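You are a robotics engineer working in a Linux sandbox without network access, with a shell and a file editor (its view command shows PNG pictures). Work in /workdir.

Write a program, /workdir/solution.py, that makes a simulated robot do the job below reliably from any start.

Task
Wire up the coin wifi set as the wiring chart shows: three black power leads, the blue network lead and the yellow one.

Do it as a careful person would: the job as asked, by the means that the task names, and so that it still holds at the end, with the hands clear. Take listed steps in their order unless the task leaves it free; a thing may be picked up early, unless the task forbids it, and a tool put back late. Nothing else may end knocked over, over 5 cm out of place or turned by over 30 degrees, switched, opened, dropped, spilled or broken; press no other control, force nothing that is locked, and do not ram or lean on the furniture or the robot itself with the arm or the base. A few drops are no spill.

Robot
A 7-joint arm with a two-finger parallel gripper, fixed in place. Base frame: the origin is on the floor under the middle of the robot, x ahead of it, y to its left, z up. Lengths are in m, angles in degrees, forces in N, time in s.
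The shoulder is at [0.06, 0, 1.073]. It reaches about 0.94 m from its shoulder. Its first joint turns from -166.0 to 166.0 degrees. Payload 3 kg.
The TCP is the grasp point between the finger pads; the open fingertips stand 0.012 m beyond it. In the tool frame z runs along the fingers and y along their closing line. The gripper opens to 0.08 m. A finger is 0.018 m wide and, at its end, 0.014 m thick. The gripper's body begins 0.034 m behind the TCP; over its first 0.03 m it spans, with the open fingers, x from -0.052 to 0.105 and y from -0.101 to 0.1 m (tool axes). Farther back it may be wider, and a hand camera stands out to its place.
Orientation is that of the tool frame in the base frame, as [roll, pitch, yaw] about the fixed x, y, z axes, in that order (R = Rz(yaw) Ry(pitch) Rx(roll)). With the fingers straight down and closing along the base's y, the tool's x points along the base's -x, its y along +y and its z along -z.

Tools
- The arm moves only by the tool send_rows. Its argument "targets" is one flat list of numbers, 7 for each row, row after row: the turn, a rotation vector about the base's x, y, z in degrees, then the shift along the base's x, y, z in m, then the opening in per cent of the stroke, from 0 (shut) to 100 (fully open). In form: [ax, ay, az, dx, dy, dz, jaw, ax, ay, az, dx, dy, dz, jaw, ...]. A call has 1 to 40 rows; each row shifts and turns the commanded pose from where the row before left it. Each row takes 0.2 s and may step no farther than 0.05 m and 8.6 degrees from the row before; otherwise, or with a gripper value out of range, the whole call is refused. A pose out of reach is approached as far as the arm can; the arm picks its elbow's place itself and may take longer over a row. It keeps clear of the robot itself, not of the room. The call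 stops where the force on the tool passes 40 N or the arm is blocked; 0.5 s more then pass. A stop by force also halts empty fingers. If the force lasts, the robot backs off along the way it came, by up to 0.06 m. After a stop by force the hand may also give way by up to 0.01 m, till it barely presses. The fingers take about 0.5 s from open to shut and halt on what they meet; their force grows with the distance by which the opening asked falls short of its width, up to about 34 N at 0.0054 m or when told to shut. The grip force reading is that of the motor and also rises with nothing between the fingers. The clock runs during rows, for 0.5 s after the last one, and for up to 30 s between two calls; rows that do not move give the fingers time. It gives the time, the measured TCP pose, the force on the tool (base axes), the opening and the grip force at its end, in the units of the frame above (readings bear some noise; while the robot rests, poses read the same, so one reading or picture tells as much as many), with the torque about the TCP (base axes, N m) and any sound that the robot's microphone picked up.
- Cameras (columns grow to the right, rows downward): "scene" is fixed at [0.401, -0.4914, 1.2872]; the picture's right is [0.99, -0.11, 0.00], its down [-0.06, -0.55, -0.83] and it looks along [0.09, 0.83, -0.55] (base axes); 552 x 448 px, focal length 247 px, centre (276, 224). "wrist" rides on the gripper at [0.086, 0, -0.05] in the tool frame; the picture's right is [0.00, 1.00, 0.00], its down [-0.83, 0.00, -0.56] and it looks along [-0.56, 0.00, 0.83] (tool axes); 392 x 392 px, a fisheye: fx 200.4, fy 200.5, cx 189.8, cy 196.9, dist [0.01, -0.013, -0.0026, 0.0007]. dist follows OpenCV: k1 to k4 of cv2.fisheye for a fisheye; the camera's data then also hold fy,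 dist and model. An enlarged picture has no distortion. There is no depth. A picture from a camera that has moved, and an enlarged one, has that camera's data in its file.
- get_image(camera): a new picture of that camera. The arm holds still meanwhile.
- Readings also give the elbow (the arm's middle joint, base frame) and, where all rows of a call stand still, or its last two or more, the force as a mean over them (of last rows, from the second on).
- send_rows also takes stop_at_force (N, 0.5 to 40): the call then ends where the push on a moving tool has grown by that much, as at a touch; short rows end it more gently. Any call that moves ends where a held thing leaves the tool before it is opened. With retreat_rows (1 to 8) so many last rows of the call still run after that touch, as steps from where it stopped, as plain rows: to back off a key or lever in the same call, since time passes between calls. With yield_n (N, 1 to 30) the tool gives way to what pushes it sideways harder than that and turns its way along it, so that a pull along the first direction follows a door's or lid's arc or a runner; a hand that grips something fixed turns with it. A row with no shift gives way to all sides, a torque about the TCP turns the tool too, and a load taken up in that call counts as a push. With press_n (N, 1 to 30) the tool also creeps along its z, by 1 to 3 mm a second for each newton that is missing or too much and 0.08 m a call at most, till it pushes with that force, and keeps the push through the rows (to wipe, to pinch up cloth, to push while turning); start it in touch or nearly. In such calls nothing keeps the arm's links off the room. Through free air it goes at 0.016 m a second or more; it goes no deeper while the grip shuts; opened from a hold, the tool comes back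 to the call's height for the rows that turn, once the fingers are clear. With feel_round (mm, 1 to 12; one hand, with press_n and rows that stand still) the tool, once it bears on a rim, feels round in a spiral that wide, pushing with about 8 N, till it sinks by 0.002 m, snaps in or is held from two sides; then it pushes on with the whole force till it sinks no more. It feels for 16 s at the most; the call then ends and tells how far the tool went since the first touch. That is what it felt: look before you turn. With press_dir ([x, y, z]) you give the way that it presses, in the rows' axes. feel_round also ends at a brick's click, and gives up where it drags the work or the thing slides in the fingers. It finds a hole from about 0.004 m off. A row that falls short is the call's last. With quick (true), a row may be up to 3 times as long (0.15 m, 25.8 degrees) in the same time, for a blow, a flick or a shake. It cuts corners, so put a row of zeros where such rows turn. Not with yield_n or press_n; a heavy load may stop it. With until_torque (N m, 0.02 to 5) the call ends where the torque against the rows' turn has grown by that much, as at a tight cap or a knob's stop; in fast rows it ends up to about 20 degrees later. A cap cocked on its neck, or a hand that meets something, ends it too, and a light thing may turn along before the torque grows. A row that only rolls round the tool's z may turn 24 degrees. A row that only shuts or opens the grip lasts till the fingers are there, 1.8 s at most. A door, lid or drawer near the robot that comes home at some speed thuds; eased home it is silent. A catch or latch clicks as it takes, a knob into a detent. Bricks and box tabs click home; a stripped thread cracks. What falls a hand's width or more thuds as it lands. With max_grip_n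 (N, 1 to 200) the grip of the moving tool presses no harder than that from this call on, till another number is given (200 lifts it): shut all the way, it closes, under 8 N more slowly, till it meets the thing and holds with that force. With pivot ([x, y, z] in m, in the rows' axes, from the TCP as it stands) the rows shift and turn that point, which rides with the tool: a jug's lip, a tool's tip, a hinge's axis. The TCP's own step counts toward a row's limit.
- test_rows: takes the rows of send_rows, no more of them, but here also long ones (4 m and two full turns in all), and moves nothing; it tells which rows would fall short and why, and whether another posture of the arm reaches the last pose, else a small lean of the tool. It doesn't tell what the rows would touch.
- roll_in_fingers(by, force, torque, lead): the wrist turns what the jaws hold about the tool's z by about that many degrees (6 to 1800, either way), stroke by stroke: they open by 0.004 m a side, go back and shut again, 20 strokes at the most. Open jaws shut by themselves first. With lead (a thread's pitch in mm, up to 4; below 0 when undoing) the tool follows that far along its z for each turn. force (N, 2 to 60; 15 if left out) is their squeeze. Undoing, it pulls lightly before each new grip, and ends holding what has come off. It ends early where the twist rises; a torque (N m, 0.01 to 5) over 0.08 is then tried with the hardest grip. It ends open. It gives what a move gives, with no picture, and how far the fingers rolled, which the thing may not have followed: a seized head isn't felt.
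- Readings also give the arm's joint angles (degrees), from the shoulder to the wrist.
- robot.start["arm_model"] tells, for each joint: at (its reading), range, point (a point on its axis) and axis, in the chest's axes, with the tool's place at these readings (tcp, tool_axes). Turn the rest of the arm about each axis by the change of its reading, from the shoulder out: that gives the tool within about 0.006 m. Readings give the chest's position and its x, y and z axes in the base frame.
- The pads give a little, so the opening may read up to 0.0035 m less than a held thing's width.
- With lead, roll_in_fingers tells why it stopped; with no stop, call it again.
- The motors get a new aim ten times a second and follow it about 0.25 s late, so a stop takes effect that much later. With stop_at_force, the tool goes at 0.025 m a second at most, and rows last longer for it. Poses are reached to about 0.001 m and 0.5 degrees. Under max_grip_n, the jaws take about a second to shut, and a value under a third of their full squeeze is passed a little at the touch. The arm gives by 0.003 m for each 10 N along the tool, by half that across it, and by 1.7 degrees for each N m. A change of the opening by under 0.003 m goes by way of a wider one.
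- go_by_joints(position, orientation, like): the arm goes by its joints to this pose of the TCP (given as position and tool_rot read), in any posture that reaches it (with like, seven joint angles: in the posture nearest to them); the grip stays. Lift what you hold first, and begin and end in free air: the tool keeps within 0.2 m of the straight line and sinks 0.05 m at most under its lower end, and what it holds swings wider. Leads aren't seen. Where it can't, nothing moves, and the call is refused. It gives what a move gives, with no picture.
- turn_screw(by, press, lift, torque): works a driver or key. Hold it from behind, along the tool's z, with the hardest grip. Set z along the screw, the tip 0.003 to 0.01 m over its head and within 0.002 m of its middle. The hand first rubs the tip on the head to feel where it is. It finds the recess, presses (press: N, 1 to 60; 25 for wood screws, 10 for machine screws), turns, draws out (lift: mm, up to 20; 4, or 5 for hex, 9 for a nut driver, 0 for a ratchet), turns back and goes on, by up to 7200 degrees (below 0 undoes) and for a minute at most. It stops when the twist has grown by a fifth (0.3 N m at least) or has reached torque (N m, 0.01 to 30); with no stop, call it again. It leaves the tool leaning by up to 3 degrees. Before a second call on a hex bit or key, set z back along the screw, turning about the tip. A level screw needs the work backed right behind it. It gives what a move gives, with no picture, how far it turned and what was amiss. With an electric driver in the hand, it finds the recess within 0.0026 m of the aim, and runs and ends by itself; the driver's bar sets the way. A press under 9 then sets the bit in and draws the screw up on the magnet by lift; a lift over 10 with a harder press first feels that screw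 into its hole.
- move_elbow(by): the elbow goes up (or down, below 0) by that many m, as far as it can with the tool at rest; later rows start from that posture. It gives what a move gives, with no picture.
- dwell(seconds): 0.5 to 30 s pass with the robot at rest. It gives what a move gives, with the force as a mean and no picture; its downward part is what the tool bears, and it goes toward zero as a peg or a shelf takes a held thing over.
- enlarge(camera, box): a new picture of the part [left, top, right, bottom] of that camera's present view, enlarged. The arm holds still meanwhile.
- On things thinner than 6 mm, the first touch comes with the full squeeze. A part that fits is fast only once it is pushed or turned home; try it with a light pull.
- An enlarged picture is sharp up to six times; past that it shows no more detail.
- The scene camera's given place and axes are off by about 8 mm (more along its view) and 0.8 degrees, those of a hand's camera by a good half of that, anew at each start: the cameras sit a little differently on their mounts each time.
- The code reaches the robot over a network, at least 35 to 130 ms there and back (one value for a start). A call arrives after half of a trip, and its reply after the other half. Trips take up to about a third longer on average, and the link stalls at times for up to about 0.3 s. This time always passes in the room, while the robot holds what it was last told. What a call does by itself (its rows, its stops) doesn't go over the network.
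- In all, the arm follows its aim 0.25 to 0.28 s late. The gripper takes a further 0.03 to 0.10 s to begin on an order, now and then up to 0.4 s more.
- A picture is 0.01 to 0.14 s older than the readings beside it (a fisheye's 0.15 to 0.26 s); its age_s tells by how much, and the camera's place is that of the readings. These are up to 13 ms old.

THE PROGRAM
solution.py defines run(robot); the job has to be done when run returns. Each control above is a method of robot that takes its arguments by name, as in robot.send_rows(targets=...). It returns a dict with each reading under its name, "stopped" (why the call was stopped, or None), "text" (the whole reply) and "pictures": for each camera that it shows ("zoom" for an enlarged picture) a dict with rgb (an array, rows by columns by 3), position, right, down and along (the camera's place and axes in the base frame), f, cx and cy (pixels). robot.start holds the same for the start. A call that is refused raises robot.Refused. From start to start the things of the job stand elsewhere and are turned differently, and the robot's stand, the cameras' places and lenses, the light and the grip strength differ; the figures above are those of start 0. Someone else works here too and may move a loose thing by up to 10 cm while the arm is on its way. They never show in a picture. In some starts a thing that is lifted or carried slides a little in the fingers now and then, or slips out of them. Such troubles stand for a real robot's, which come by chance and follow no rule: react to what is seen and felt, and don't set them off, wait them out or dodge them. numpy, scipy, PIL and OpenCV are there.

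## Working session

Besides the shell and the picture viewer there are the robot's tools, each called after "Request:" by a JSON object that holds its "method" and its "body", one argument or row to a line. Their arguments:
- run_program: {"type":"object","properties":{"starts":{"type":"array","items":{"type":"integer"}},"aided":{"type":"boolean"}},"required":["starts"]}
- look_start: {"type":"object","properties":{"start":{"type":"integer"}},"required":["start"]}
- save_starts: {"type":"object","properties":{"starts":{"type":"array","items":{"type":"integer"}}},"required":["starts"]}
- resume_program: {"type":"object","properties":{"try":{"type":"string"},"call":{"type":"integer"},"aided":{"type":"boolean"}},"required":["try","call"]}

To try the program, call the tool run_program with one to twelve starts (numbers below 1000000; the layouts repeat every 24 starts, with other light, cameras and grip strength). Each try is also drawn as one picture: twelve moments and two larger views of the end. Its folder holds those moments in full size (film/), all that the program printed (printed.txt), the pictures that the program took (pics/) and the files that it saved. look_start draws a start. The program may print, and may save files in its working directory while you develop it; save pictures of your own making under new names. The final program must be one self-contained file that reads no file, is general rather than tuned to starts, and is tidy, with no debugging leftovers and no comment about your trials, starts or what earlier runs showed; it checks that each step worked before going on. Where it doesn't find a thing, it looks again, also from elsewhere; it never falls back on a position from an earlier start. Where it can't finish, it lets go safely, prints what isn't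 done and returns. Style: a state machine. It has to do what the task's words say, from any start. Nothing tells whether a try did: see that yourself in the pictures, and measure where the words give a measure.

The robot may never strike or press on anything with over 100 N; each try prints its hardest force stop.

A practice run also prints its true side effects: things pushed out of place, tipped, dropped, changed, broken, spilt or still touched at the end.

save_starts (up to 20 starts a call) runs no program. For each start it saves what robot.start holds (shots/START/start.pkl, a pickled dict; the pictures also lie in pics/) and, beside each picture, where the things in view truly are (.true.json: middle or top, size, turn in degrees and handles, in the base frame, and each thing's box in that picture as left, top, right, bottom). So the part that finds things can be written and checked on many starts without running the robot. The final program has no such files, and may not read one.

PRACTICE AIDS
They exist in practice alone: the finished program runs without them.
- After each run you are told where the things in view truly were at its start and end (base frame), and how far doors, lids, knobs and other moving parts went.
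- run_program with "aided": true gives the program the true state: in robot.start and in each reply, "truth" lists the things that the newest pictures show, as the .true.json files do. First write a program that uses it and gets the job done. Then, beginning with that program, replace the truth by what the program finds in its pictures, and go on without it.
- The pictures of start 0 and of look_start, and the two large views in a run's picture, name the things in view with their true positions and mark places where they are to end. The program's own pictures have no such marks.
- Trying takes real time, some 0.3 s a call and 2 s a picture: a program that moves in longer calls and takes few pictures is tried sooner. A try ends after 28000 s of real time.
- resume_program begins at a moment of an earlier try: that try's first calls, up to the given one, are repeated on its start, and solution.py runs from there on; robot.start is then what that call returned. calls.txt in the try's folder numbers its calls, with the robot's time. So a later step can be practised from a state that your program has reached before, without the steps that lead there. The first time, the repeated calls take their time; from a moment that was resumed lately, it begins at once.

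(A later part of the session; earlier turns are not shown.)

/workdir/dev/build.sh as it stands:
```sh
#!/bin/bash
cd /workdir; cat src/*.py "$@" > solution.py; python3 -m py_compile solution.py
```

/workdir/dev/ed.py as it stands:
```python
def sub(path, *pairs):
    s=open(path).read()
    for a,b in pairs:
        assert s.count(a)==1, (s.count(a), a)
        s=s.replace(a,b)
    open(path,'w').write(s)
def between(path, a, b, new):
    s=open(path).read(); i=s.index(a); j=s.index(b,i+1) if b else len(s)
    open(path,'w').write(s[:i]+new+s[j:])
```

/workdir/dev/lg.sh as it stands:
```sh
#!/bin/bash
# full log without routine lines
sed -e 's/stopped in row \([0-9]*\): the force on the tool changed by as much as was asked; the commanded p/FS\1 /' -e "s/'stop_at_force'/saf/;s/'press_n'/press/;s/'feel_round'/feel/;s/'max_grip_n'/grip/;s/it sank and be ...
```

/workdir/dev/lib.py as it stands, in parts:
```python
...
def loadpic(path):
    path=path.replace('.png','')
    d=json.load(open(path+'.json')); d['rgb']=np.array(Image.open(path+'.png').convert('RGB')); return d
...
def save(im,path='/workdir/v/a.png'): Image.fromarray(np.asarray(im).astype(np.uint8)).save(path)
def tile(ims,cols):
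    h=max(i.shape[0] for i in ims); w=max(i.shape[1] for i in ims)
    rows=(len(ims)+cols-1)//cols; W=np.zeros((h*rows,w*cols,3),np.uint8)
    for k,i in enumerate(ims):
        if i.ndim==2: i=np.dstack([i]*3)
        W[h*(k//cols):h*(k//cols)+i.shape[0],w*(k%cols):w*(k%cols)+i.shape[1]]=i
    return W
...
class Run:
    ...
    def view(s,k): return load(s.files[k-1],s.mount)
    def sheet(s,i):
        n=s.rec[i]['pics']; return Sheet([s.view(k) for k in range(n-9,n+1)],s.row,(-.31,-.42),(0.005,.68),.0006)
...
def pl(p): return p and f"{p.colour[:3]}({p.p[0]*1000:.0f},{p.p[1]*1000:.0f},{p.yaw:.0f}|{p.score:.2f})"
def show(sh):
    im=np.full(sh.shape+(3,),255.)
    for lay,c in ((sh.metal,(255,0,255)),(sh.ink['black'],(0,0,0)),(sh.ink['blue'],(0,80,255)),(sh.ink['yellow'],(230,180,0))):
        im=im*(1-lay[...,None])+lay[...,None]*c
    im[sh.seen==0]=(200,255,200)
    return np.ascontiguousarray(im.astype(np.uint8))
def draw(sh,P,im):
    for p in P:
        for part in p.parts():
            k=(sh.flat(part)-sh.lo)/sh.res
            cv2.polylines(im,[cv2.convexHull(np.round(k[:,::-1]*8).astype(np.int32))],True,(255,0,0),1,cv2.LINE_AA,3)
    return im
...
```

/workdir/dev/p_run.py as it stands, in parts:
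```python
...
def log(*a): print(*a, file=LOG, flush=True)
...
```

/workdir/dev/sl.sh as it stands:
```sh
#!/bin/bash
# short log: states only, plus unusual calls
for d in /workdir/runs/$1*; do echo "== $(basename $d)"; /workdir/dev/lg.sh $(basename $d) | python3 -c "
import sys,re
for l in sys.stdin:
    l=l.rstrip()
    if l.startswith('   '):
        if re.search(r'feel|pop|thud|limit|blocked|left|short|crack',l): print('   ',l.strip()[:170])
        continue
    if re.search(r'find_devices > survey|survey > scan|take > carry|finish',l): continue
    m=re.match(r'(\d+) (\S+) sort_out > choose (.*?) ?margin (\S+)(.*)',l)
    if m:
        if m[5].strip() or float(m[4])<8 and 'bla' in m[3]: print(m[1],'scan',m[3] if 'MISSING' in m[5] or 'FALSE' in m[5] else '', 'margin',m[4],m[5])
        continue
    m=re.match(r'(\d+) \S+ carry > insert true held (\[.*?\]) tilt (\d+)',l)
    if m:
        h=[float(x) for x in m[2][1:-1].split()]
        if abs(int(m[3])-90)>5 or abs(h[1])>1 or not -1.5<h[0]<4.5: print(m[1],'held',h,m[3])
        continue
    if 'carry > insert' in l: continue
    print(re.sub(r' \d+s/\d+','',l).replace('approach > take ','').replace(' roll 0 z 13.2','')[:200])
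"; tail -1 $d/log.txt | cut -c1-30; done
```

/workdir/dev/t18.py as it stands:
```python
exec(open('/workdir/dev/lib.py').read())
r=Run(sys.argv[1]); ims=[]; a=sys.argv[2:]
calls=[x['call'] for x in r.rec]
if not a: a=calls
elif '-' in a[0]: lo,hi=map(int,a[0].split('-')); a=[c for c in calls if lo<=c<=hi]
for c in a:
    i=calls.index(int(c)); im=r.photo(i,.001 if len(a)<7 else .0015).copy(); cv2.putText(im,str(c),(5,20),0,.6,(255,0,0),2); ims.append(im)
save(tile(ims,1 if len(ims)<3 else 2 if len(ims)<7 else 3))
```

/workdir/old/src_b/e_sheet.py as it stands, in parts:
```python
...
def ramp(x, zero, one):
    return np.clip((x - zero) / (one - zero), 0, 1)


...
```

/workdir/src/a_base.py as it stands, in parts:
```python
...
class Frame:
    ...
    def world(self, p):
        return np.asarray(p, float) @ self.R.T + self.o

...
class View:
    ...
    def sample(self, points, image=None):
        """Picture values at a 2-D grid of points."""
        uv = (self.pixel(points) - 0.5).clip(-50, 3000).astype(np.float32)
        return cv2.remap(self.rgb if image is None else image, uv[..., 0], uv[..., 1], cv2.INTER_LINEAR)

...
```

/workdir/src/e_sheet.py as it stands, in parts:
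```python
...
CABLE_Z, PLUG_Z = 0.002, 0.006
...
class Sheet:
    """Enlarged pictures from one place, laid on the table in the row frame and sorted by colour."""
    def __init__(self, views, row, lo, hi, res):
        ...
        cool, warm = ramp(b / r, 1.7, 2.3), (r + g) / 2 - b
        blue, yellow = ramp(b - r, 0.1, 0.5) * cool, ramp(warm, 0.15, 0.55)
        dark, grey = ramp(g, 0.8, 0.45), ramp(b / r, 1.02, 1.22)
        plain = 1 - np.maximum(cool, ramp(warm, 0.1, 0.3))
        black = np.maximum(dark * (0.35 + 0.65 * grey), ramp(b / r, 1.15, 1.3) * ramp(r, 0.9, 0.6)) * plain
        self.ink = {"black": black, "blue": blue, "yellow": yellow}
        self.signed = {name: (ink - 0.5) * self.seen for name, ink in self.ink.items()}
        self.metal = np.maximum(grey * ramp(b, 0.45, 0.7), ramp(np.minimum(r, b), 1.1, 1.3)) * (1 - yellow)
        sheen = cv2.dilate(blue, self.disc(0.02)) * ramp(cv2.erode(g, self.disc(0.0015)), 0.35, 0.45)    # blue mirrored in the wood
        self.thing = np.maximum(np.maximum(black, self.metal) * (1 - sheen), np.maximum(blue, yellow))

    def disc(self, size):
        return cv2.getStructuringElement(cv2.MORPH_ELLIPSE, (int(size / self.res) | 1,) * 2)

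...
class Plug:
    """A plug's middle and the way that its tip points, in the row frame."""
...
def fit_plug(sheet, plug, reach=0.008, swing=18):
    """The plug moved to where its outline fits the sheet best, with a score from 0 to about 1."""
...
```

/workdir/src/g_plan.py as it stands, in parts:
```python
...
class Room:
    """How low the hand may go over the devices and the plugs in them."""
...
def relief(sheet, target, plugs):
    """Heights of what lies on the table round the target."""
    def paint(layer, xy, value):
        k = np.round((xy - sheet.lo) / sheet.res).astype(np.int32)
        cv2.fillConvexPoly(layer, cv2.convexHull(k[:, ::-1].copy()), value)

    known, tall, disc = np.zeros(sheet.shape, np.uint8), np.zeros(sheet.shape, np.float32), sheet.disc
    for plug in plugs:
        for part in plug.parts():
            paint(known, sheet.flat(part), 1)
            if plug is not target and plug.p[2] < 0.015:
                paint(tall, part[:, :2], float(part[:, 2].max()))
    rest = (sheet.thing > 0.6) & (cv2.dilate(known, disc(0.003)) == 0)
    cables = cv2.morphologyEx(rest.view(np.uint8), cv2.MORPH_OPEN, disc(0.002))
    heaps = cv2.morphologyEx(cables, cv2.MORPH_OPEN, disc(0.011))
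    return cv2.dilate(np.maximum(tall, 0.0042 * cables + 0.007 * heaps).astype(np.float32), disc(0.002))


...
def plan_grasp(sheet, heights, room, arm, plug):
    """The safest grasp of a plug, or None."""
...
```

```bash
cd /workdir && dev/sl.sh 017_start27 | head -80
```

```text
== 017_start27
48 bla(-90,99,74|0.67) -> aerial 24 V cost 1.9  roll -4 z 15.5
65 held [6.9, -0.3, -10.4] 90
88 bla(-226,150,-87|0.63) -> modem 9 V cost 0.2 
130 bla(-84,200,-108|0.65) -> hub 5 V cost 2.7  roll 4 z 16.4
173 bla(-46,188,-108|0.66) -> timer 5 V cost 3.3  roll 8 z 16.4
212 bla(-129,110,72|0.69) -> hub 24 V cost 3.3  roll 0 z 16.6
249 bla(-267,149,-88|0.61) -> hub 9 V cost 0.5 
264 held [-2.3, -0.0, -8.3] 90
287 approach > choose blu(-131,268,-81|0.88) -> modem LAN cost 0.2 
291 approach > choose blu(-171,263,-82|0.87) -> modem LAN cost 0.3 
295 approach > choose blu(-131,268,-81|0.88) -> modem LAN cost 4.4 
299 approach > choose blu(-171,263,-82|0.87) -> modem LAN cost 4.5 
    312 send {grip: 200} [-137.4  310.9   13.4] F [ 0.2  0.6 -0.4] 0.0036 stopped in row 2: the held thing left the tool; the commanded pose is now the measured one
312 pinch > shift blu(-131,268,-81|0.88) s 18 at [-137.9  311.4] gap 0.0036
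318 shift > scan to blu(-240,390,-130|-2.31) at [-213.8  422.4]
346 pinch > scan blu(-170,263,-80|0.87) s 18 at [-177.6  309.7] gap 0.0795
371 pinch > shift blu(-170,263,-81|0.87) s 42 at [-181.2  331.9] gap 0.0038
377 shift > scan to blu(-130,310,-66|-0.67) at [-157.6  370.8]
394 blu(-129,306,-67|0.91) -> modem LAN cost 0.1 
    411 send {press: 18, feel: 4} [-14.7 390.9  33.1] F [-0.5 -0.4 -0.3] 0.0142 stopped in row 10: sank  snap
433 pinch > choose blu(-232,367,-151|0.99) s 54 at [-163.5  405.5] gap 0.0141
437 yel(-96,-23,103|0.84) -> None cost 1.7  roll -4 z 15.5
445 take > lay_down gap 0.0145 held [ 2.4  0.  -9.3]
450 lay_down > scan to yel(-190,-80,138|-0.35) at [-189.3  -81.3]
476 pinch > shift blu(-233,366,-151|1.00) s 135 at [-115.3  466.9] gap 0.0035
485 shift > scan to blu(-150,300,-83|-0.57) at [-168.7  456.2]
502 yel(-58,-13,99|0.87) -> None cost 2.7  roll -4 z 18.0
511 take > lay_down gap 0.014 held [  2.4   0.  -11.7]
516 lay_down > scan to yel(-210,-150,166|-0.63) at [-210.2 -149.6]
536 blu(-217,406,175|0.96) -> timer NET IN cost 2.4  roll 0 z 16.6
    555 send {press: 18, feel: 4} [-16.1   0.6  36.2] F [-0.1 -0.4  0.6] 0.0142 stopped in row 10: sank  snap
577 yel(-191,-82,135|0.75) -> timer NET OUT cost 0.1 
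597 held [5.2, 0.3, -7.5] 90
    599 send {press: 18, feel: 4} [-16.9 -59.5  33.8] F [-1.1 -1.   1. ] 0.0139 stopped in row 10: sank  snap
622 yel(-240,-140,-171|0.80) -> aerial LAN cost 0.7 
    641 send {press: 18, feel: 4} [ -16.3 -176.8   33.3] F [-0.6  0.4 -0.3] 0.014 stopped in row 10: sank  snap
660 789s/820 finish > None 
```

```bash
cd /workdir && cat > dev/t25.py <<'EOF'
# close-up sheets after given scans: run call:offset:x:y:yaw:colour
exec(open('/workdir/dev/lib.py').read())
r=Run(sys.argv[1]); ims=[]
for a in sys.argv[2:]:
    c,k,x,y,yaw,col=a.split(':'); n=[q for q in r.rec if q['call']==int(c)][0]['pics']+int(k); v=r.view(n); p=np.array([float(x),float(y)])/1000
    sh=Sheet([v],r.row,p-.07,p+.07,.0004); pg=fit_plug(sh,Plug(col,np.r_[p,PLUG_Z],float(yaw)),.011,12)
    g=np.dstack(np.indices(sh.shape))*sh.res+sh.lo; photo=v.sample(r.row.world(np.dstack([g,np.full(sh.shape,.002)])))
    h=relief(sh,pg,[pg]); ims+=[photo,draw(sh,[pg],show(sh)),(sh.thing*255).astype(np.uint8),(h/.012*255).clip(0,255).astype(np.uint8)]
    class A(Arm):
        def __init__(s): s.frame=r.row
    gr=plan_grasp(sh,h,Room([]),A(),pg); print(pl(pg),gr and (gr.cost,gr.angles,gr.p))
save(tile(ims,4))
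EOF
python3 dev/t25.py 017_start27 283:2:-131:268:-81:blue 283:4:-171:263:-82:blue 573:2:-191:-82:135:yellow
```

```text
blu(-131,268,-81|0.98) (np.float64(10.51984903523233), array([-81.1241,   0.    ,   0.    ]), array([-0.1309,  0.2697,  0.0166]))
blu(-170,262,-82|0.97) (np.float64(10.631752726722238), array([-82.2688,   0.    ,   0.    ]), array([-0.1707,  0.2639,  0.0166]))
yel(-191,-82,135|0.98) (np.float64(0.07999997243285234), array([135.1686,   0.    ,   0.    ]), array([-0.1899, -0.0835,  0.0132]))
```

View /workdir/v/a.png

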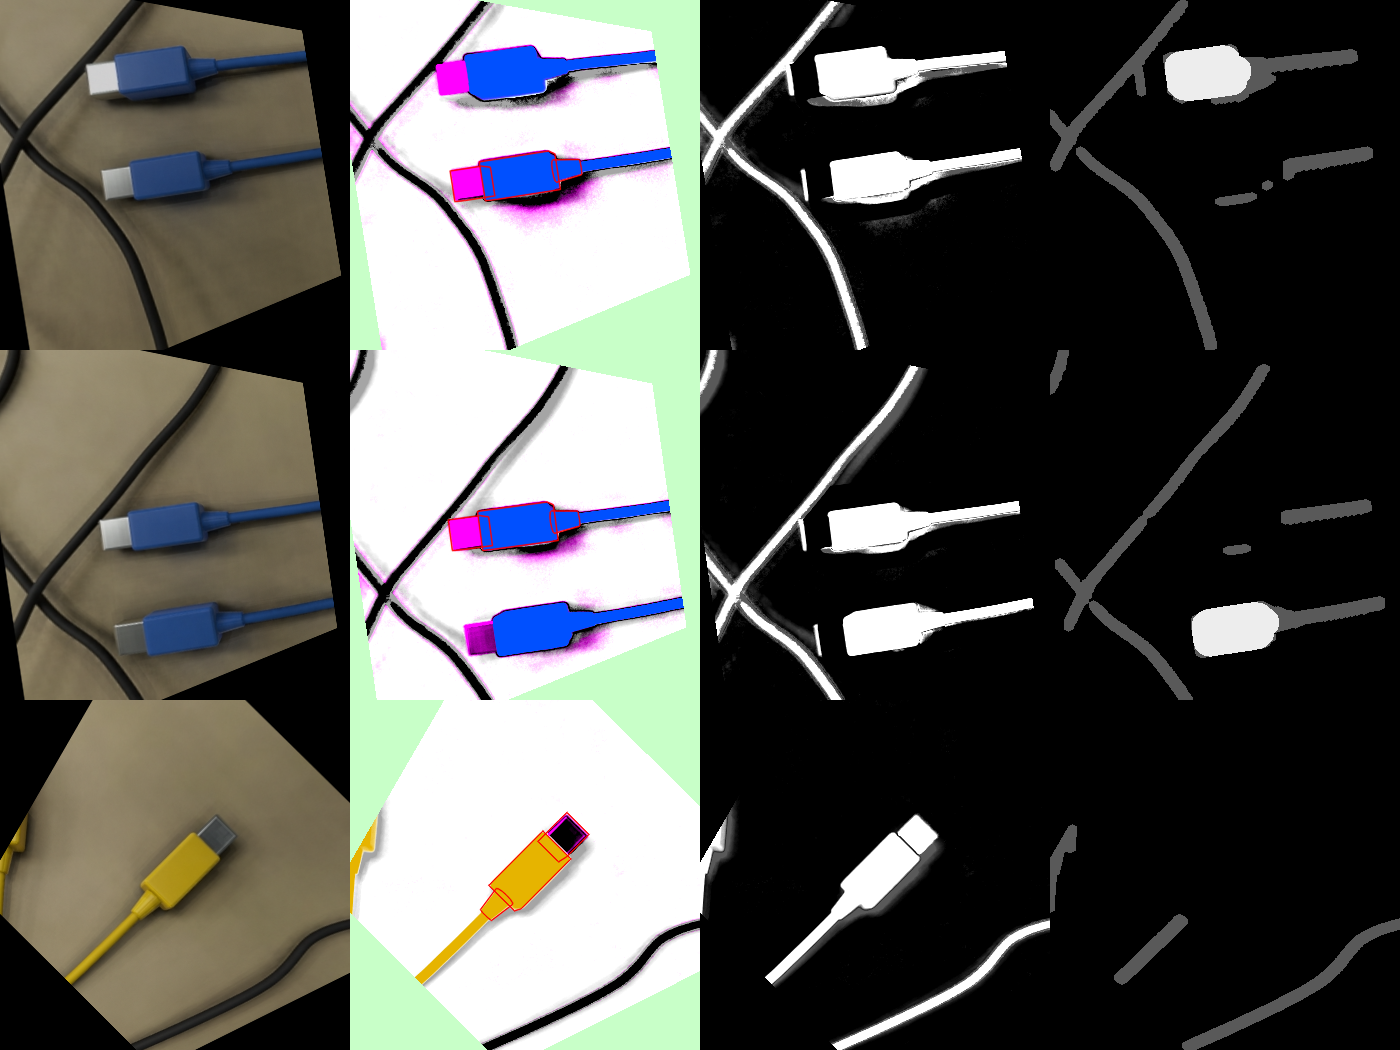

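```bash
cd /workdir && cat > dev/tmp.py <<'EOF'
exec(open('/workdir/dev/ed.py').read())
sub('/workdir/src/e_sheet.py',
("""        sheen = cv2.dilate(blue, self.disc(0.02)) * ramp(cv2.erode(g, self.disc(0.0015)), 0.35, 0.45)    # blue mirrored in the wood
""","""        self.by_blue = cv2.dilate(blue, self.disc(0.02))        # here shadows on the wood are tinted and look like things
        sheen = self.by_blue * ramp(cv2.erode(g, self.disc(0.0015)), 0.35, 0.45)
"""))
sub('/workdir/src/g_plan.py',
("""    heaps = cv2.morphologyEx(cables""","""    blots = ndimage.label(cables & (cv2.dilate(sheet.ink["blue"], disc(0.001)) < 0.4))[0]
    cables &= np.isin(blots, np.r_[0, blots[sheet.by_blue < 0.5]])
    heaps = cv2.morphologyEx(cables"""))
EOF
python3 dev/tmp.py; python3 dev/t25.py 017_start27 283:2:-131:268:-81:blue 283:4:-171:263:-82:blue 573:2:-191:-82:135:yellow; dev/build.sh dev/p_run.py; python3 dev/t22.py 017_start27 283 429
```

```text
blu(-131,268,-81|0.98) (np.float64(0.15984901720192338), array([-81.1241,   0.    ,   0.    ]), array([-0.1309,  0.2697,  0.0132]))
blu(-170,262,-82|0.97) (np.float64(0.27175270869183277), array([-82.2688,   0.    ,   0.    ]), array([-0.1707,  0.2639,  0.0132]))
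yel(-191,-82,135|0.98) (np.float64(0.07999997243285234), array([135.1686,   0.    ,   0.    ]), array([-0.1899, -0.0835,  0.0132]))
-- 283 blu(-131,268,-81|0.88) blu(-171,263,-82|0.87) yel(-56,-16,103|0.87) yel(-95,-25,103|0.85)
   0.32 make_way blu(-131,268,-81|0.88) modem LAN 0.2
   5.79 make_way blu(-131,268,-81|0.88) timer NET IN 0.2
   1.24 make_way blu(-171,263,-82|0.87) modem LAN 0.3
   6.71 make_way blu(-171,263,-82|0.87) timer NET IN 0.3
   0.34 make_way yel(-56,-16,103|0.87) timer NET OUT 2.8
   1.22 make_way yel(-56,-16,103|0.87) aerial LAN 2.8
   1.18 make_way yel(-95,-25,103|0.85) timer NET OUT 1.7
   0.95 make_way yel(-95,-25,103|0.85) aerial LAN 1.7
=> blu(-131,268,-81|0.88) modem LAN None
6.9s
-- 429 blu(-232,367,-151|0.99) yel(-56,-16,103|0.88) yel(-95,-25,103|0.84)
   0.90 pinch blu(-232,367,-151|0.99) None 5.0
   1.77 make_way yel(-56,-16,103|0.88) timer NET OUT 2.8
   1.22 make_way yel(-56,-16,103|0.88) aerial LAN 2.8
   1.18 make_way yel(-95,-25,103|0.84) timer NET OUT 1.7
   0.95 make_way yel(-95,-25,103|0.84) aerial LAN 1.7
=> pinch blu(-232,367,-151|0.99) 54
8.3s
```

Request:
{"method": "run_program", "body": {
  "starts": [25,26,28,29],
  "aided": true
}}

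```text
start 25: the program ran to its end; ended at 668 s after 407 calls; force stops 0; side effects: none; picture: runs/018_start25/film.png
truly, at the start (base frame, m): power lead middle [0.255, 0.695, 0.743]; power plug middle [0.364, 0.576, 0.746], turned -130.0 degrees; power plug middle [0.39, 0.606, 0.746], turned -130.0 degrees; power lead middle [0.581, 0.304, 0.742]; power plug middle [0.443, 0.389, 0.746], turned 51.0 degrees; power plug middle [0.468, 0.42, 0.746], turned 51.0 degrees; power lead middle [0.149, 0.658, 0.742]; power plug middle [0.257, 0.538, 0.746], turned -131.0 degrees; power plug middle [0.283, 0.569, 0.746], turned -131.0 degrees; blue network lead middle [0.33, 0.607, 0.742]; blue network plug middle [0.44, 0.493, 0.746], turned -129.0 degrees; blue network plug middle [0.465, 0.524, 0.746], turned -129.0 degrees; yellow network lead middle [0.611, 0.403, 0.743]; yellow network plug middle [0.505, 0.444, 0.746], turned 59.0 degrees; yellow network plug middle [0.526, 0.478, 0.746], turned 59.0 degrees
truly, at the end (base frame, m): power lead middle [0.281, 0.625, 0.746]; power plug middle [0.367, 0.491, 0.746], turned 34.0 degrees; power plug middle [0.431, 0.613, 0.746], turned 105.0 degrees; power lead middle [0.606, 0.214, 0.746]; power plug middle [0.487, 0.354, 0.746], turned 38.0 degrees; power plug middle [0.738, 0.317, 0.766], turned -45.0 degrees; power lead middle [0.015, 0.65, 0.734]; power plug middle [0.172, 0.558, 0.746], turned -119.0 degrees; power plug middle [0.155, 0.739, 0.746], turned -72.0 degrees; blue network lead middle [0.33, 0.607, 0.742]; blue network plug middle [0.44, 0.493, 0.746], turned -129.0 degrees; blue network plug middle [0.465, 0.524, 0.746], turned -129.0 degrees; yellow network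 lead middle [0.611, 0.403, 0.743]; yellow network plug middle [0.505, 0.444, 0.746], turned 59.0 degrees; yellow network plug middle [0.526, 0.478, 0.746], turned 59.0 degrees
STUCK
plugged 1 tries [1, 7, 1, 0, 0]

start 26: the program ran to its end; ended at 573 s after 476 calls; force stops 0; side effects: none; picture: runs/018_start26/film.png
truly, at the start (base frame, m): power lead middle [0.319, 0.554, 0.742]; power plug middle [0.442, 0.45, 0.746], turned -123.0 degrees; power plug middle [0.464, 0.483, 0.746], turned -123.0 degrees; power lead middle [0.448, 0.164, 0.739]; power plug middle [0.384, 0.312, 0.746], turned 15.0 degrees; power plug middle [0.423, 0.323, 0.746], turned 15.0 degrees; power lead middle [0.1, 0.545, 0.742]; power plug middle [0.214, 0.427, 0.746], turned -129.0 degrees; power plug middle [0.232, 0.459, 0.746], turned -123.0 degrees; blue network lead middle [0.122, 0.579, 0.744]; blue network plug middle [0.26, 0.501, 0.746], turned -118.0 degrees; blue network plug middle [0.275, 0.538, 0.746], turned -112.0 degrees; yellow network lead middle [0.389, 0.318, 0.743]; yellow network plug middle [0.346, 0.423, 0.746], turned 12.0 degrees; yellow network plug middle [0.385, 0.432, 0.746], turned 12.0 degrees
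truly, at the end (base frame, m): power lead middle [0.431, 0.401, 0.75]; power plug middle [0.531, 0.453, 0.766], turned -45.0 degrees; power plug middle [0.379, 0.605, 0.766], turned -45.0 degrees; power lead middle [0.52, 0.342, 0.751]; power plug middle [0.415, 0.57, 0.766], turned -45.0 degrees; power plug middle [0.738, 0.246, 0.765], turned -47.0 degrees; power lead middle [0.253, 0.528, 0.749]; power plug middle [0.45, 0.535, 0.766], turned -45.0 degrees; power plug middle [0.255, 0.729, 0.766], turned -45.0 degrees; blue network lead middle [0.456, 0.479, 0.768]; blue network plug middle [0.575, 0.412, 0.766], turned -44.0 degrees; blue network plug middle [0.3, 0.685, 0.766], turned -37.0 degrees; yellow network lead middle [0.568, 0.28, 0.761]; yellow network plug middle [0.7, 0.287, 0.766], turned -45.0 degrees; yellow network plug middle [0.617, 0.37, 0.766], turned -46.0 degrees
plugged 10 tries [2, 4, 2, 2, 2]

start 28: the program ran to its end; ended at 668 s after 554 calls; force stops 0; side effects: none; picture: runs/018_start28/film.png
truly, at the start (base frame, m): power lead middle [0.282, 0.608, 0.742]; power plug middle [0.398, 0.492, 0.746], turned -114.0 degrees; power plug middle [0.415, 0.529, 0.746], turned -114.0 degrees; power lead middle [0.526, 0.224, 0.742]; power plug middle [0.39, 0.312, 0.746], turned 50.0 degrees; power plug middle [0.416, 0.343, 0.746], turned 50.0 degrees; power lead middle [0.222, 0.477, 0.742]; power plug middle [0.307, 0.349, 0.746], turned -155.0 degrees; power plug middle [0.343, 0.366, 0.746], turned -155.0 degrees; blue network lead middle [0.156, 0.645, 0.742]; blue network plug middle [0.259, 0.524, 0.746], turned -132.0 degrees; blue network plug middle [0.286, 0.554, 0.746], turned -132.0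 degrees; yellow network lead middle [0.576, 0.347, 0.743]; yellow network plug middle [0.471, 0.391, 0.746], turned 57.0 degrees; yellow network plug middle [0.493, 0.424, 0.746], turned 57.0 degrees
truly, at the end (base frame, m): power lead middle [0.336, 0.454, 0.748]; power plug middle [0.531, 0.454, 0.765], turned -46.0 degrees; power plug middle [0.379, 0.605, 0.765], turned -45.0 degrees; power lead middle [0.506, 0.341, 0.749]; power plug middle [0.414, 0.57, 0.765], turned -45.0 degrees; power plug middle [0.738, 0.247, 0.765], turned -46.0 degrees; power lead middle [0.271, 0.516, 0.749]; power plug middle [0.45, 0.535, 0.766], turned -45.0 degrees; power plug middle [0.255, 0.729, 0.765], turned -45.0 degrees; blue network lead middle [0.355, 0.468, 0.751]; blue network plug middle [0.574, 0.413, 0.765], turned -45.0 degrees; blue network plug middle [0.299, 0.688, 0.766], turned -45.0 degrees; yellow network lead middle [0.579, 0.256, 0.751]; yellow network plug middle [0.617, 0.37, 0.766], turned -45.0 degrees; yellow network plug middle [0.7, 0.287, 0.765], turned -45.0 degrees
plugged 10 tries [2, 2, 3, 2, 4]

start 29: the program ran to its end; ended at 616 s after 490 calls; force stops 0; side effects: none; picture: runs/018_start29/film.png
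truly, at the start (base frame, m): power lead middle [0.377, 0.589, 0.761]; power lead middle [0.596, 0.244, 0.742]; power lead middle [0.242, 0.462, 0.742]; power plug middle [0.322, 0.322, 0.746], turned -143.0 degrees; blue network lead middle [0.273, 0.572, 0.742]; blue network plug middle [0.33, 0.423, 0.746], turned -152.0 degrees; blue network plug middle [0.365, 0.442, 0.746], turned -152.0 degrees; yellow network lead middle [0.589, 0.342, 0.743]; yellow network plug middle [0.494, 0.405, 0.746], turned 46.0 degrees; yellow network plug middle [0.521, 0.434, 0.746], turned 46.0 degrees
truly, at the end (base frame, m): power lead middle [0.358, 0.514, 0.75]; power plug middle [0.379, 0.606, 0.766], turned -45.0 degrees; power plug middle [0.531, 0.454, 0.765], turned -50.0 degrees; power lead middle [0.528, 0.362, 0.754]; power plug middle [0.738, 0.247, 0.766], turned -46.0 degrees; power plug middle [0.414, 0.57, 0.766], turned -44.0 degrees; power lead middle [0.248, 0.538, 0.749]; power plug middle [0.449, 0.535, 0.766], turned -46.0 degrees; power plug middle [0.255, 0.729, 0.765], turned -45.0 degrees; blue network lead middle [0.363, 0.473, 0.751]; blue network plug middle [0.575, 0.412, 0.766], turned -45.0 degrees; blue network plug middle [0.299, 0.688, 0.766], turned -45.0 degrees; yellow network lead middle [0.583, 0.252, 0.75]; yellow network plug middle [0.617, 0.37, 0.766], turned -45.0 degrees; yellow network plug middle [0.7, 0.287, 0.765], turned -45.0 degrees
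plugged 10 tries [2, 2, 3, 2, 2]
```

```bash
cd /workdir; dev/sl.sh 018_start25; python3 dev/t18.py 018_start25
```

```text
== 018_start25
49 bla(-131,30,96|0.58) -> aerial 24 V cost 0.1 
97 pinch > shift bla(-94,214,-86|0.76) s 159 at [-111.5  398.9] gap 0.0037
105 shift > scan to bla(-150,150,-105|-1.33) at [-103.9  328.2]
122 bla(-156,267,-86|0.62) -> modem 9 V cost 0.1 
131 take > scan gap 0.08 held [ 2.1  0.  -6.7]
148 bla(-197,264,-87|0.54) -> modem 9 V cost 0.1 
    167 send {press: 18, feel: 4} [-37.1 446.1  32.5] F [-0.7  0.7  0.8] 0.0108
    168 send {press: 18, feel: 7} [-36.8 446.4  33.7] F [ 0.7  0.3 -0.3] 0.0108
168 insert > withdraw
169 withdraw > lay_down
175 lay_down > scan to bla(-240,350,-98|-1.93) at [-238.7  349.9]
193 bla(-175,328,-77|0.60) -> modem 9 V cost 0.1 
    210 send {press: 18, feel: 4} [-37.7 446.   33.3] F [-0.4 -0.4 -0.8] 0.0107
    211 send {press: 18, feel: 7} [-37.7 446.   33.3] F [-0.7 -0.6 -0.8] 0.0107
211 insert > withdraw
212 withdraw > lay_down
217 lay_down > scan to bla(-130,490,-47|-1.36) at [-130.4  491.5]
234 bla(-128,489,-45|0.54) -> modem 9 V cost 0.1 
    255 send {press: 18, feel: 4} [-37.3 445.5  32.3] F [-0.5  0.2  0.6] 0.0109
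    256 send {press: 18, feel: 7} [-37.  444.8  33.4] F [ 0.8  0.9 -0.7] 0.0109
256 insert > withdraw
257 withdraw > lay_down
262 lay_down > scan to bla(-190,340,-67|-0.67) at [-190.3  339.8]
279 bla(-187,338,-68|0.57) -> modem 9 V cost 0.1 
    299 send {press: 18, feel: 4} [-37.8 446.4  33.5] F [0.2 1.3 0.4] 0.0109
    300 send {press: 18, feel: 7} [-37.5 445.4  33.6] F [-0.4  0.4  0.2] 0.0109
300 insert > withdraw
301 withdraw > lay_down
306 lay_down > scan to bla(-130,480,-36|-1.31) at [-130.4  481.9]
323 bla(-128,479,-36|0.57) -> modem 9 V cost 0.1 
    342 send {press: 18, feel: 4} [-38.  446.4  31.8] F [ 0.1  0.7 -0.7] 0.0108
    343 send {press: 18, feel: 7} [-37.3 445.2  32. ] F [ 0.3  0.6 -0.2] 0.0108
343 insert > withdraw
344 withdraw > lay_down
349 lay_down > scan to bla(-180,310,-61|-0.80) at [-180.9  310.6]
366 bla(-178,310,-65|0.57) -> modem 9 V cost 0.1 
    387 send {press: 18, feel: 4} [-37.  445.8  31.7] F [-1.1  0.4  1. ] 0.0106
    388 send {press: 18, feel: 7} [-36.8 444.9  32.8] F [-0.2  0.9 -0.4] 0.0106
388 insert > withdraw
389 withdraw > lay_down
394 lay_down > scan to bla(-130,480,-27|-1.32) at [-130.1  480.1]
407 sort_out > None bla(-152,152,-102|0.67) bla(-21,194,-32|0.66) bla(-127,477,-26|0.60) bla(-243,339,-75|0.51) bla(-165,-30,83|0.47) blu(-60,107,-83|0.98) blu(-100,103,-83|0.97) yel(-49,28,103|0.93) 
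407 668s/761 sort_out > None b
```

View /workdir/v/a.png

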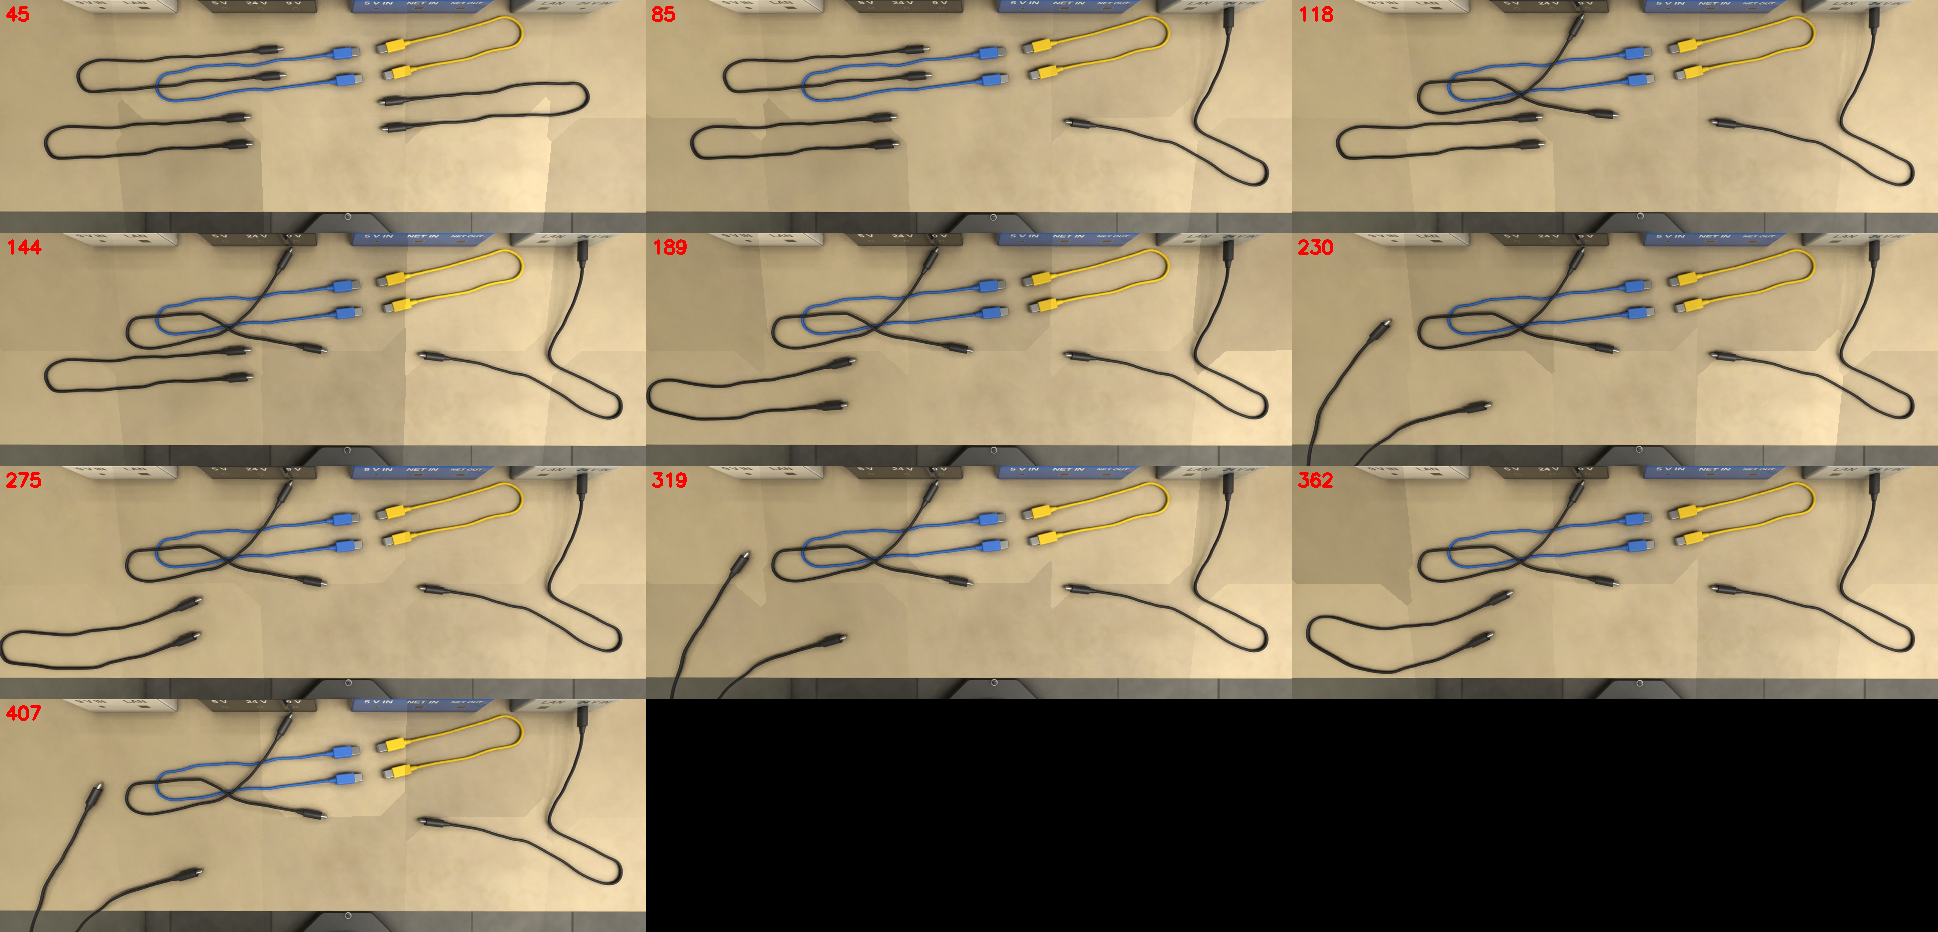

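```bash
cd /workdir && dev/lg.sh 018_start25 | sed -n 1,60p | cut -c1-220; python3 - <<'EOF'
exec(open('/workdir/dev/lib.py').read())
r=Run('018_start25')
import re
pics=[int(m) for m in re.findall(r'pic (\d+)',open(r.dir+'/log.txt').read())]
ims=[loadpic(r.files[k-1])['rgb'] for k in (3,4,6,pics[0],pics[1]-1,pics[1],pics[2],pics[3])]
save(tile(ims,4))
EOF
```

```text
4 8s/8 find_devices > survey 
31 32s/46 survey > scan [0.5832484306106229, 0.49221548084526756, 0.7399207160022713] 45.034378287016075 [0.003830339988006094, -0.0002101161490842718, -0.002076314193600795, -0.0005843005028925994, 0.007678403584237432,
       33 go_b {'position': [0.4305, 0.5105, 1.1064], 'orientation': [179.9, -25.9, -134.9], 'like': [54.029391457430094, 0, 0, 100, 0, 100, np.float64(8.97307167211207)]} [-94.9 120.4 366.5] F [-1.2  1.3 -0.3] 0.0803  
45 39s/75 sort_out > choose bla(-94,214,-86|0.78) bla(-55,217,-86|0.69) bla(-156,267,-87|0.65) bla(-131,30,97|0.58) bla(-170,26,97|0.58) bla(-196,264,-87|0.55) blu(-100,103,-84|0.98) blu(-60,107,-83|0.97) yel(-49,28,103|
49 55s/86 approach > take bla(-131,30,96|0.58) -> aerial 24 V cost 0.1  roll 0 z 13.2
       53 send {saf: 3} [-131.1   28.1   12.7] F [0.3 0.6 1.4] 0.0201  
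       54 send {grip: 8} [-131.7   28.2   12.7] F [-0.4  0.2 -0.2] 0.0113  
       55 send {grip: 200} [-131.7   28.2   12.7] F [-0.1  1.7  0.2] 0.0107  
56 67s/96 take > carry gap 0.0107 held [ 2.1  0.  -6.7]
66 78s/116 carry > insert true held [ 2.5  0.2 -6. ] tilt 90 pic 31 j [27.5, 55.2, -3.9, 78.9, 4.4, 46.1, -23.1]
       67 send {saf: 16} [ -16.4 -233.5   32. ] F [0.1 0.7 0.7] 0.0107 FS17 o snap
       68 send {press: 3} [ -16.5 -233.4   32. ] F [ 2.1 -3.  -0.5] 0.0107  
       69 send {saf: 14} [ -16.4 -233.5   31.9] F [-0.6 -0.4  0.2] 0.0107 FS6 os 
       70 send {grip: 200} [ -16.4 -233.5   31.9] F [0.6 0.5 0.4] 0.0199  
85 94s/150 sort_out > choose bla(-94,214,-86|0.76) bla(-55,217,-86|0.69) bla(-156,267,-87|0.64) bla(-196,264,-87|0.55) bla(-165,-31,83|0.47) blu(-100,103,-84|0.98) blu(-60,107,-84|0.97) yel(-49,28,103|0.93) yel(-88,18,10
       95 send {saf: 3} [-111.   399.    13.3] F [ 0.4  0.1 -0.4] 0.0142  
       96 send {saf: 3} [-111.3  399.1   13.2] F [-0.4  0.2 -0.5] 0.0142  
       97 send {grip: 200} [-112.   399.7   12.7] F [-0.6  0.6  0. ] 0.0037  
97 120s/166 pinch > shift bla(-94,214,-86|0.76) s 159 at [-111.5  398.9] gap 0.0037
       98 send {saf: 5} [-115.5  434.9   47.7] F [ 0.4 -0.5 -0.6] 0.0037  
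       99 send {saf: 5} [-119.1  394.6  204.4] F [ 0.   0.1 -1.1] 0.0037  
       100 send {saf: 5} [-137.3  197.9  205.1] F [ 0.1 -0.5  0.3] 0.0037  
       101 send {saf: 4} [-109.7  304.8   47.7] F [-0.6  0.2 -0.3] 0.0037  
       102 send {saf: 4} [-103.4  327.9   16.7] F [ 0.4 -0.   0.4] 0.0037  
       103 send {grip: 200} [-103.4  327.8   16.5] F [-0.2  0.9  0.3] 0.016  
105 154s/210 shift > scan to bla(-150,150,-105|-1.33) at [-103.9  328.2]
118 158s/230 sort_out > choose bla(-150,152,-96|0.66) bla(-21,194,-31|0.66) bla(-156,267,-87|0.62) bla(-196,264,-87|0.56) bla(-165,-30,83|0.47) blu(-100,103,-84|0.97) blu(-60,107,-84|0.96) yel(-49,28,103|0.92) yel(-88,19
122 172s/239 approach > take bla(-156,267,-86|0.62) -> modem 9 V cost 0.1  roll 0 z 13.2
       128 send {saf: 3} [-156.2  269.5   16.3] F [-0.7  0.6  1.3] 0.0196 FS12 o 
       129 send {grip: 200} [-156.2  269.5   16.3] F [ 0.1 -0.2  0.6] 0.0196  
131 184s/250 take > scan gap 0.08 held [ 2.1  0.  -6.7]
144 189s/268 sort_out > choose bla(-22,194,-32|0.66) bla(-152,152,-101|0.65) bla(-156,267,-87|0.63) bla(-196,264,-87|0.54) bla(-165,-30,83|0.47) blu(-60,107,-83|0.99) blu(-100,103,-83|0.98) yel(-49,28,103|0.92) yel(-88,1
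148 205s/278 approach > take bla(-197,264,-87|0.54) -> modem 9 V cost 0.1  roll 0 z 13.2
       152 send {saf: 3} [-197.5  266.5   12.7] F [-0.1 -0.3  0.1] 0.0196  
       153 send {saf: 3} [-196.   265.9   12.5] F [-0.1  1.1 -1. ] 0.0196  
       154 send {grip: 8} [-196.2  266.2   12.5] F [0.  0.  0.8] 0.0114  
       155 send {grip: 200} [-196.2  266.2   12.5] F [ 1.1  0.4 -0.5] 0.0106  
156 216s/286 take > carry gap 0.0106 held [ 2.2  0.  -6.5]
165 227s/302 carry > insert true held [ 3.3  0.1 -6.6] tilt 90 pic 72 j [75.7, 83.6, 5.6, 25.4, -6.1, 71.2, 33.2]
       166 send {saf: 16} [-37.4 447.1  32.4] F [ 0.4 -0.3 -1. ] 0.0108  
       167 send {press: 18, feel: 4} [-37.1 446.1  32.5] F [-0.7  0.7  0.8] 0.0108  
       168 send {press: 18, feel: 7} [-36.8 446.4  33.7] F [ 0.7  0.3 -0.3] 0.0108  
168 254s/324 insert > withdraw 
169 255s/325 withdraw > lay_down 
       172 send {saf: 3} [-239.   348.6   12.6] F [ 0.1 -0.1 -1.2] 0.0108  
175 268s/338 lay_down > scan to bla(-240,350,-98|-1.93) at [-238.7  349.9]
       177 go_b {'position': [0.4307, 0.5093, 1.1088], 'orientation': [179.6, -26.1, -134.6], 'like': [53.95055865623167, 0, 0, 100, 0, 100, np.float64(8.726536629768646)]} [-95.9 119.8 368.8] F [-1.   0.1  0.1] 0.0794  
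189 274s/354 sort_out > choose bla(-152,152,-102|0.67) bla(-22,194,-32|0.65) bla(-175,328,-77|0.60) bla(-238,341,-87|0.53) bla(-165,-30,83|0.45) blu(-100,103,-84|0.98) blu(-60,107,-84|0.96) yel(-49,28,103|0.93) yel(-88,1
193 287s/359 approach > take bla(-175,328,-77|0.60) -> modem 9 V cost 0.1  roll 0 z 13.2
       196 send {saf: 3} [-176.1  329.5   13.2] F [-0.5  0.2 -0.1] 0.0205  
       197 send {grip: 8} [-176.1  329.6   13.4] F [ 0.2  0.6 -0.3] 0.0116  
       198 send {grip: 200} [-176.1  329.6   13.4] F [-0.6 -0.2  0. ] 0.0107  
199 297s/366 take > carry gap 0.0107 held [ 2.2  0.  -7.4]
208 308s/386 carry > insert true held [ 2.5  0.2 -7.4] tilt 90 pic 87 j [75.5, 84.0, 6.3, 24.6, -6.5, 71.5, 33.1]
       209 send {saf: 16} [-38.4 446.9  33.5] F [ 0.8 -0.3 -1.1] 0.0107  
       210 send {press: 18, feel: 4} [-37.7 446.   33.3] F [-0.4 -0.4 -0.8] 0.0107  
       211 send {press: 18, feel: 7} [-37.7 446.   33.3] F [-0.7 -0.6 -0.8] 0.0107  
211 334s/407 insert > withdraw 
212 335s/409 withdraw > lay_down 
       214 send {saf: 3} [-130.   490.1   14.6] F [ 0.1 -0.1  0. ] 0.011  
```

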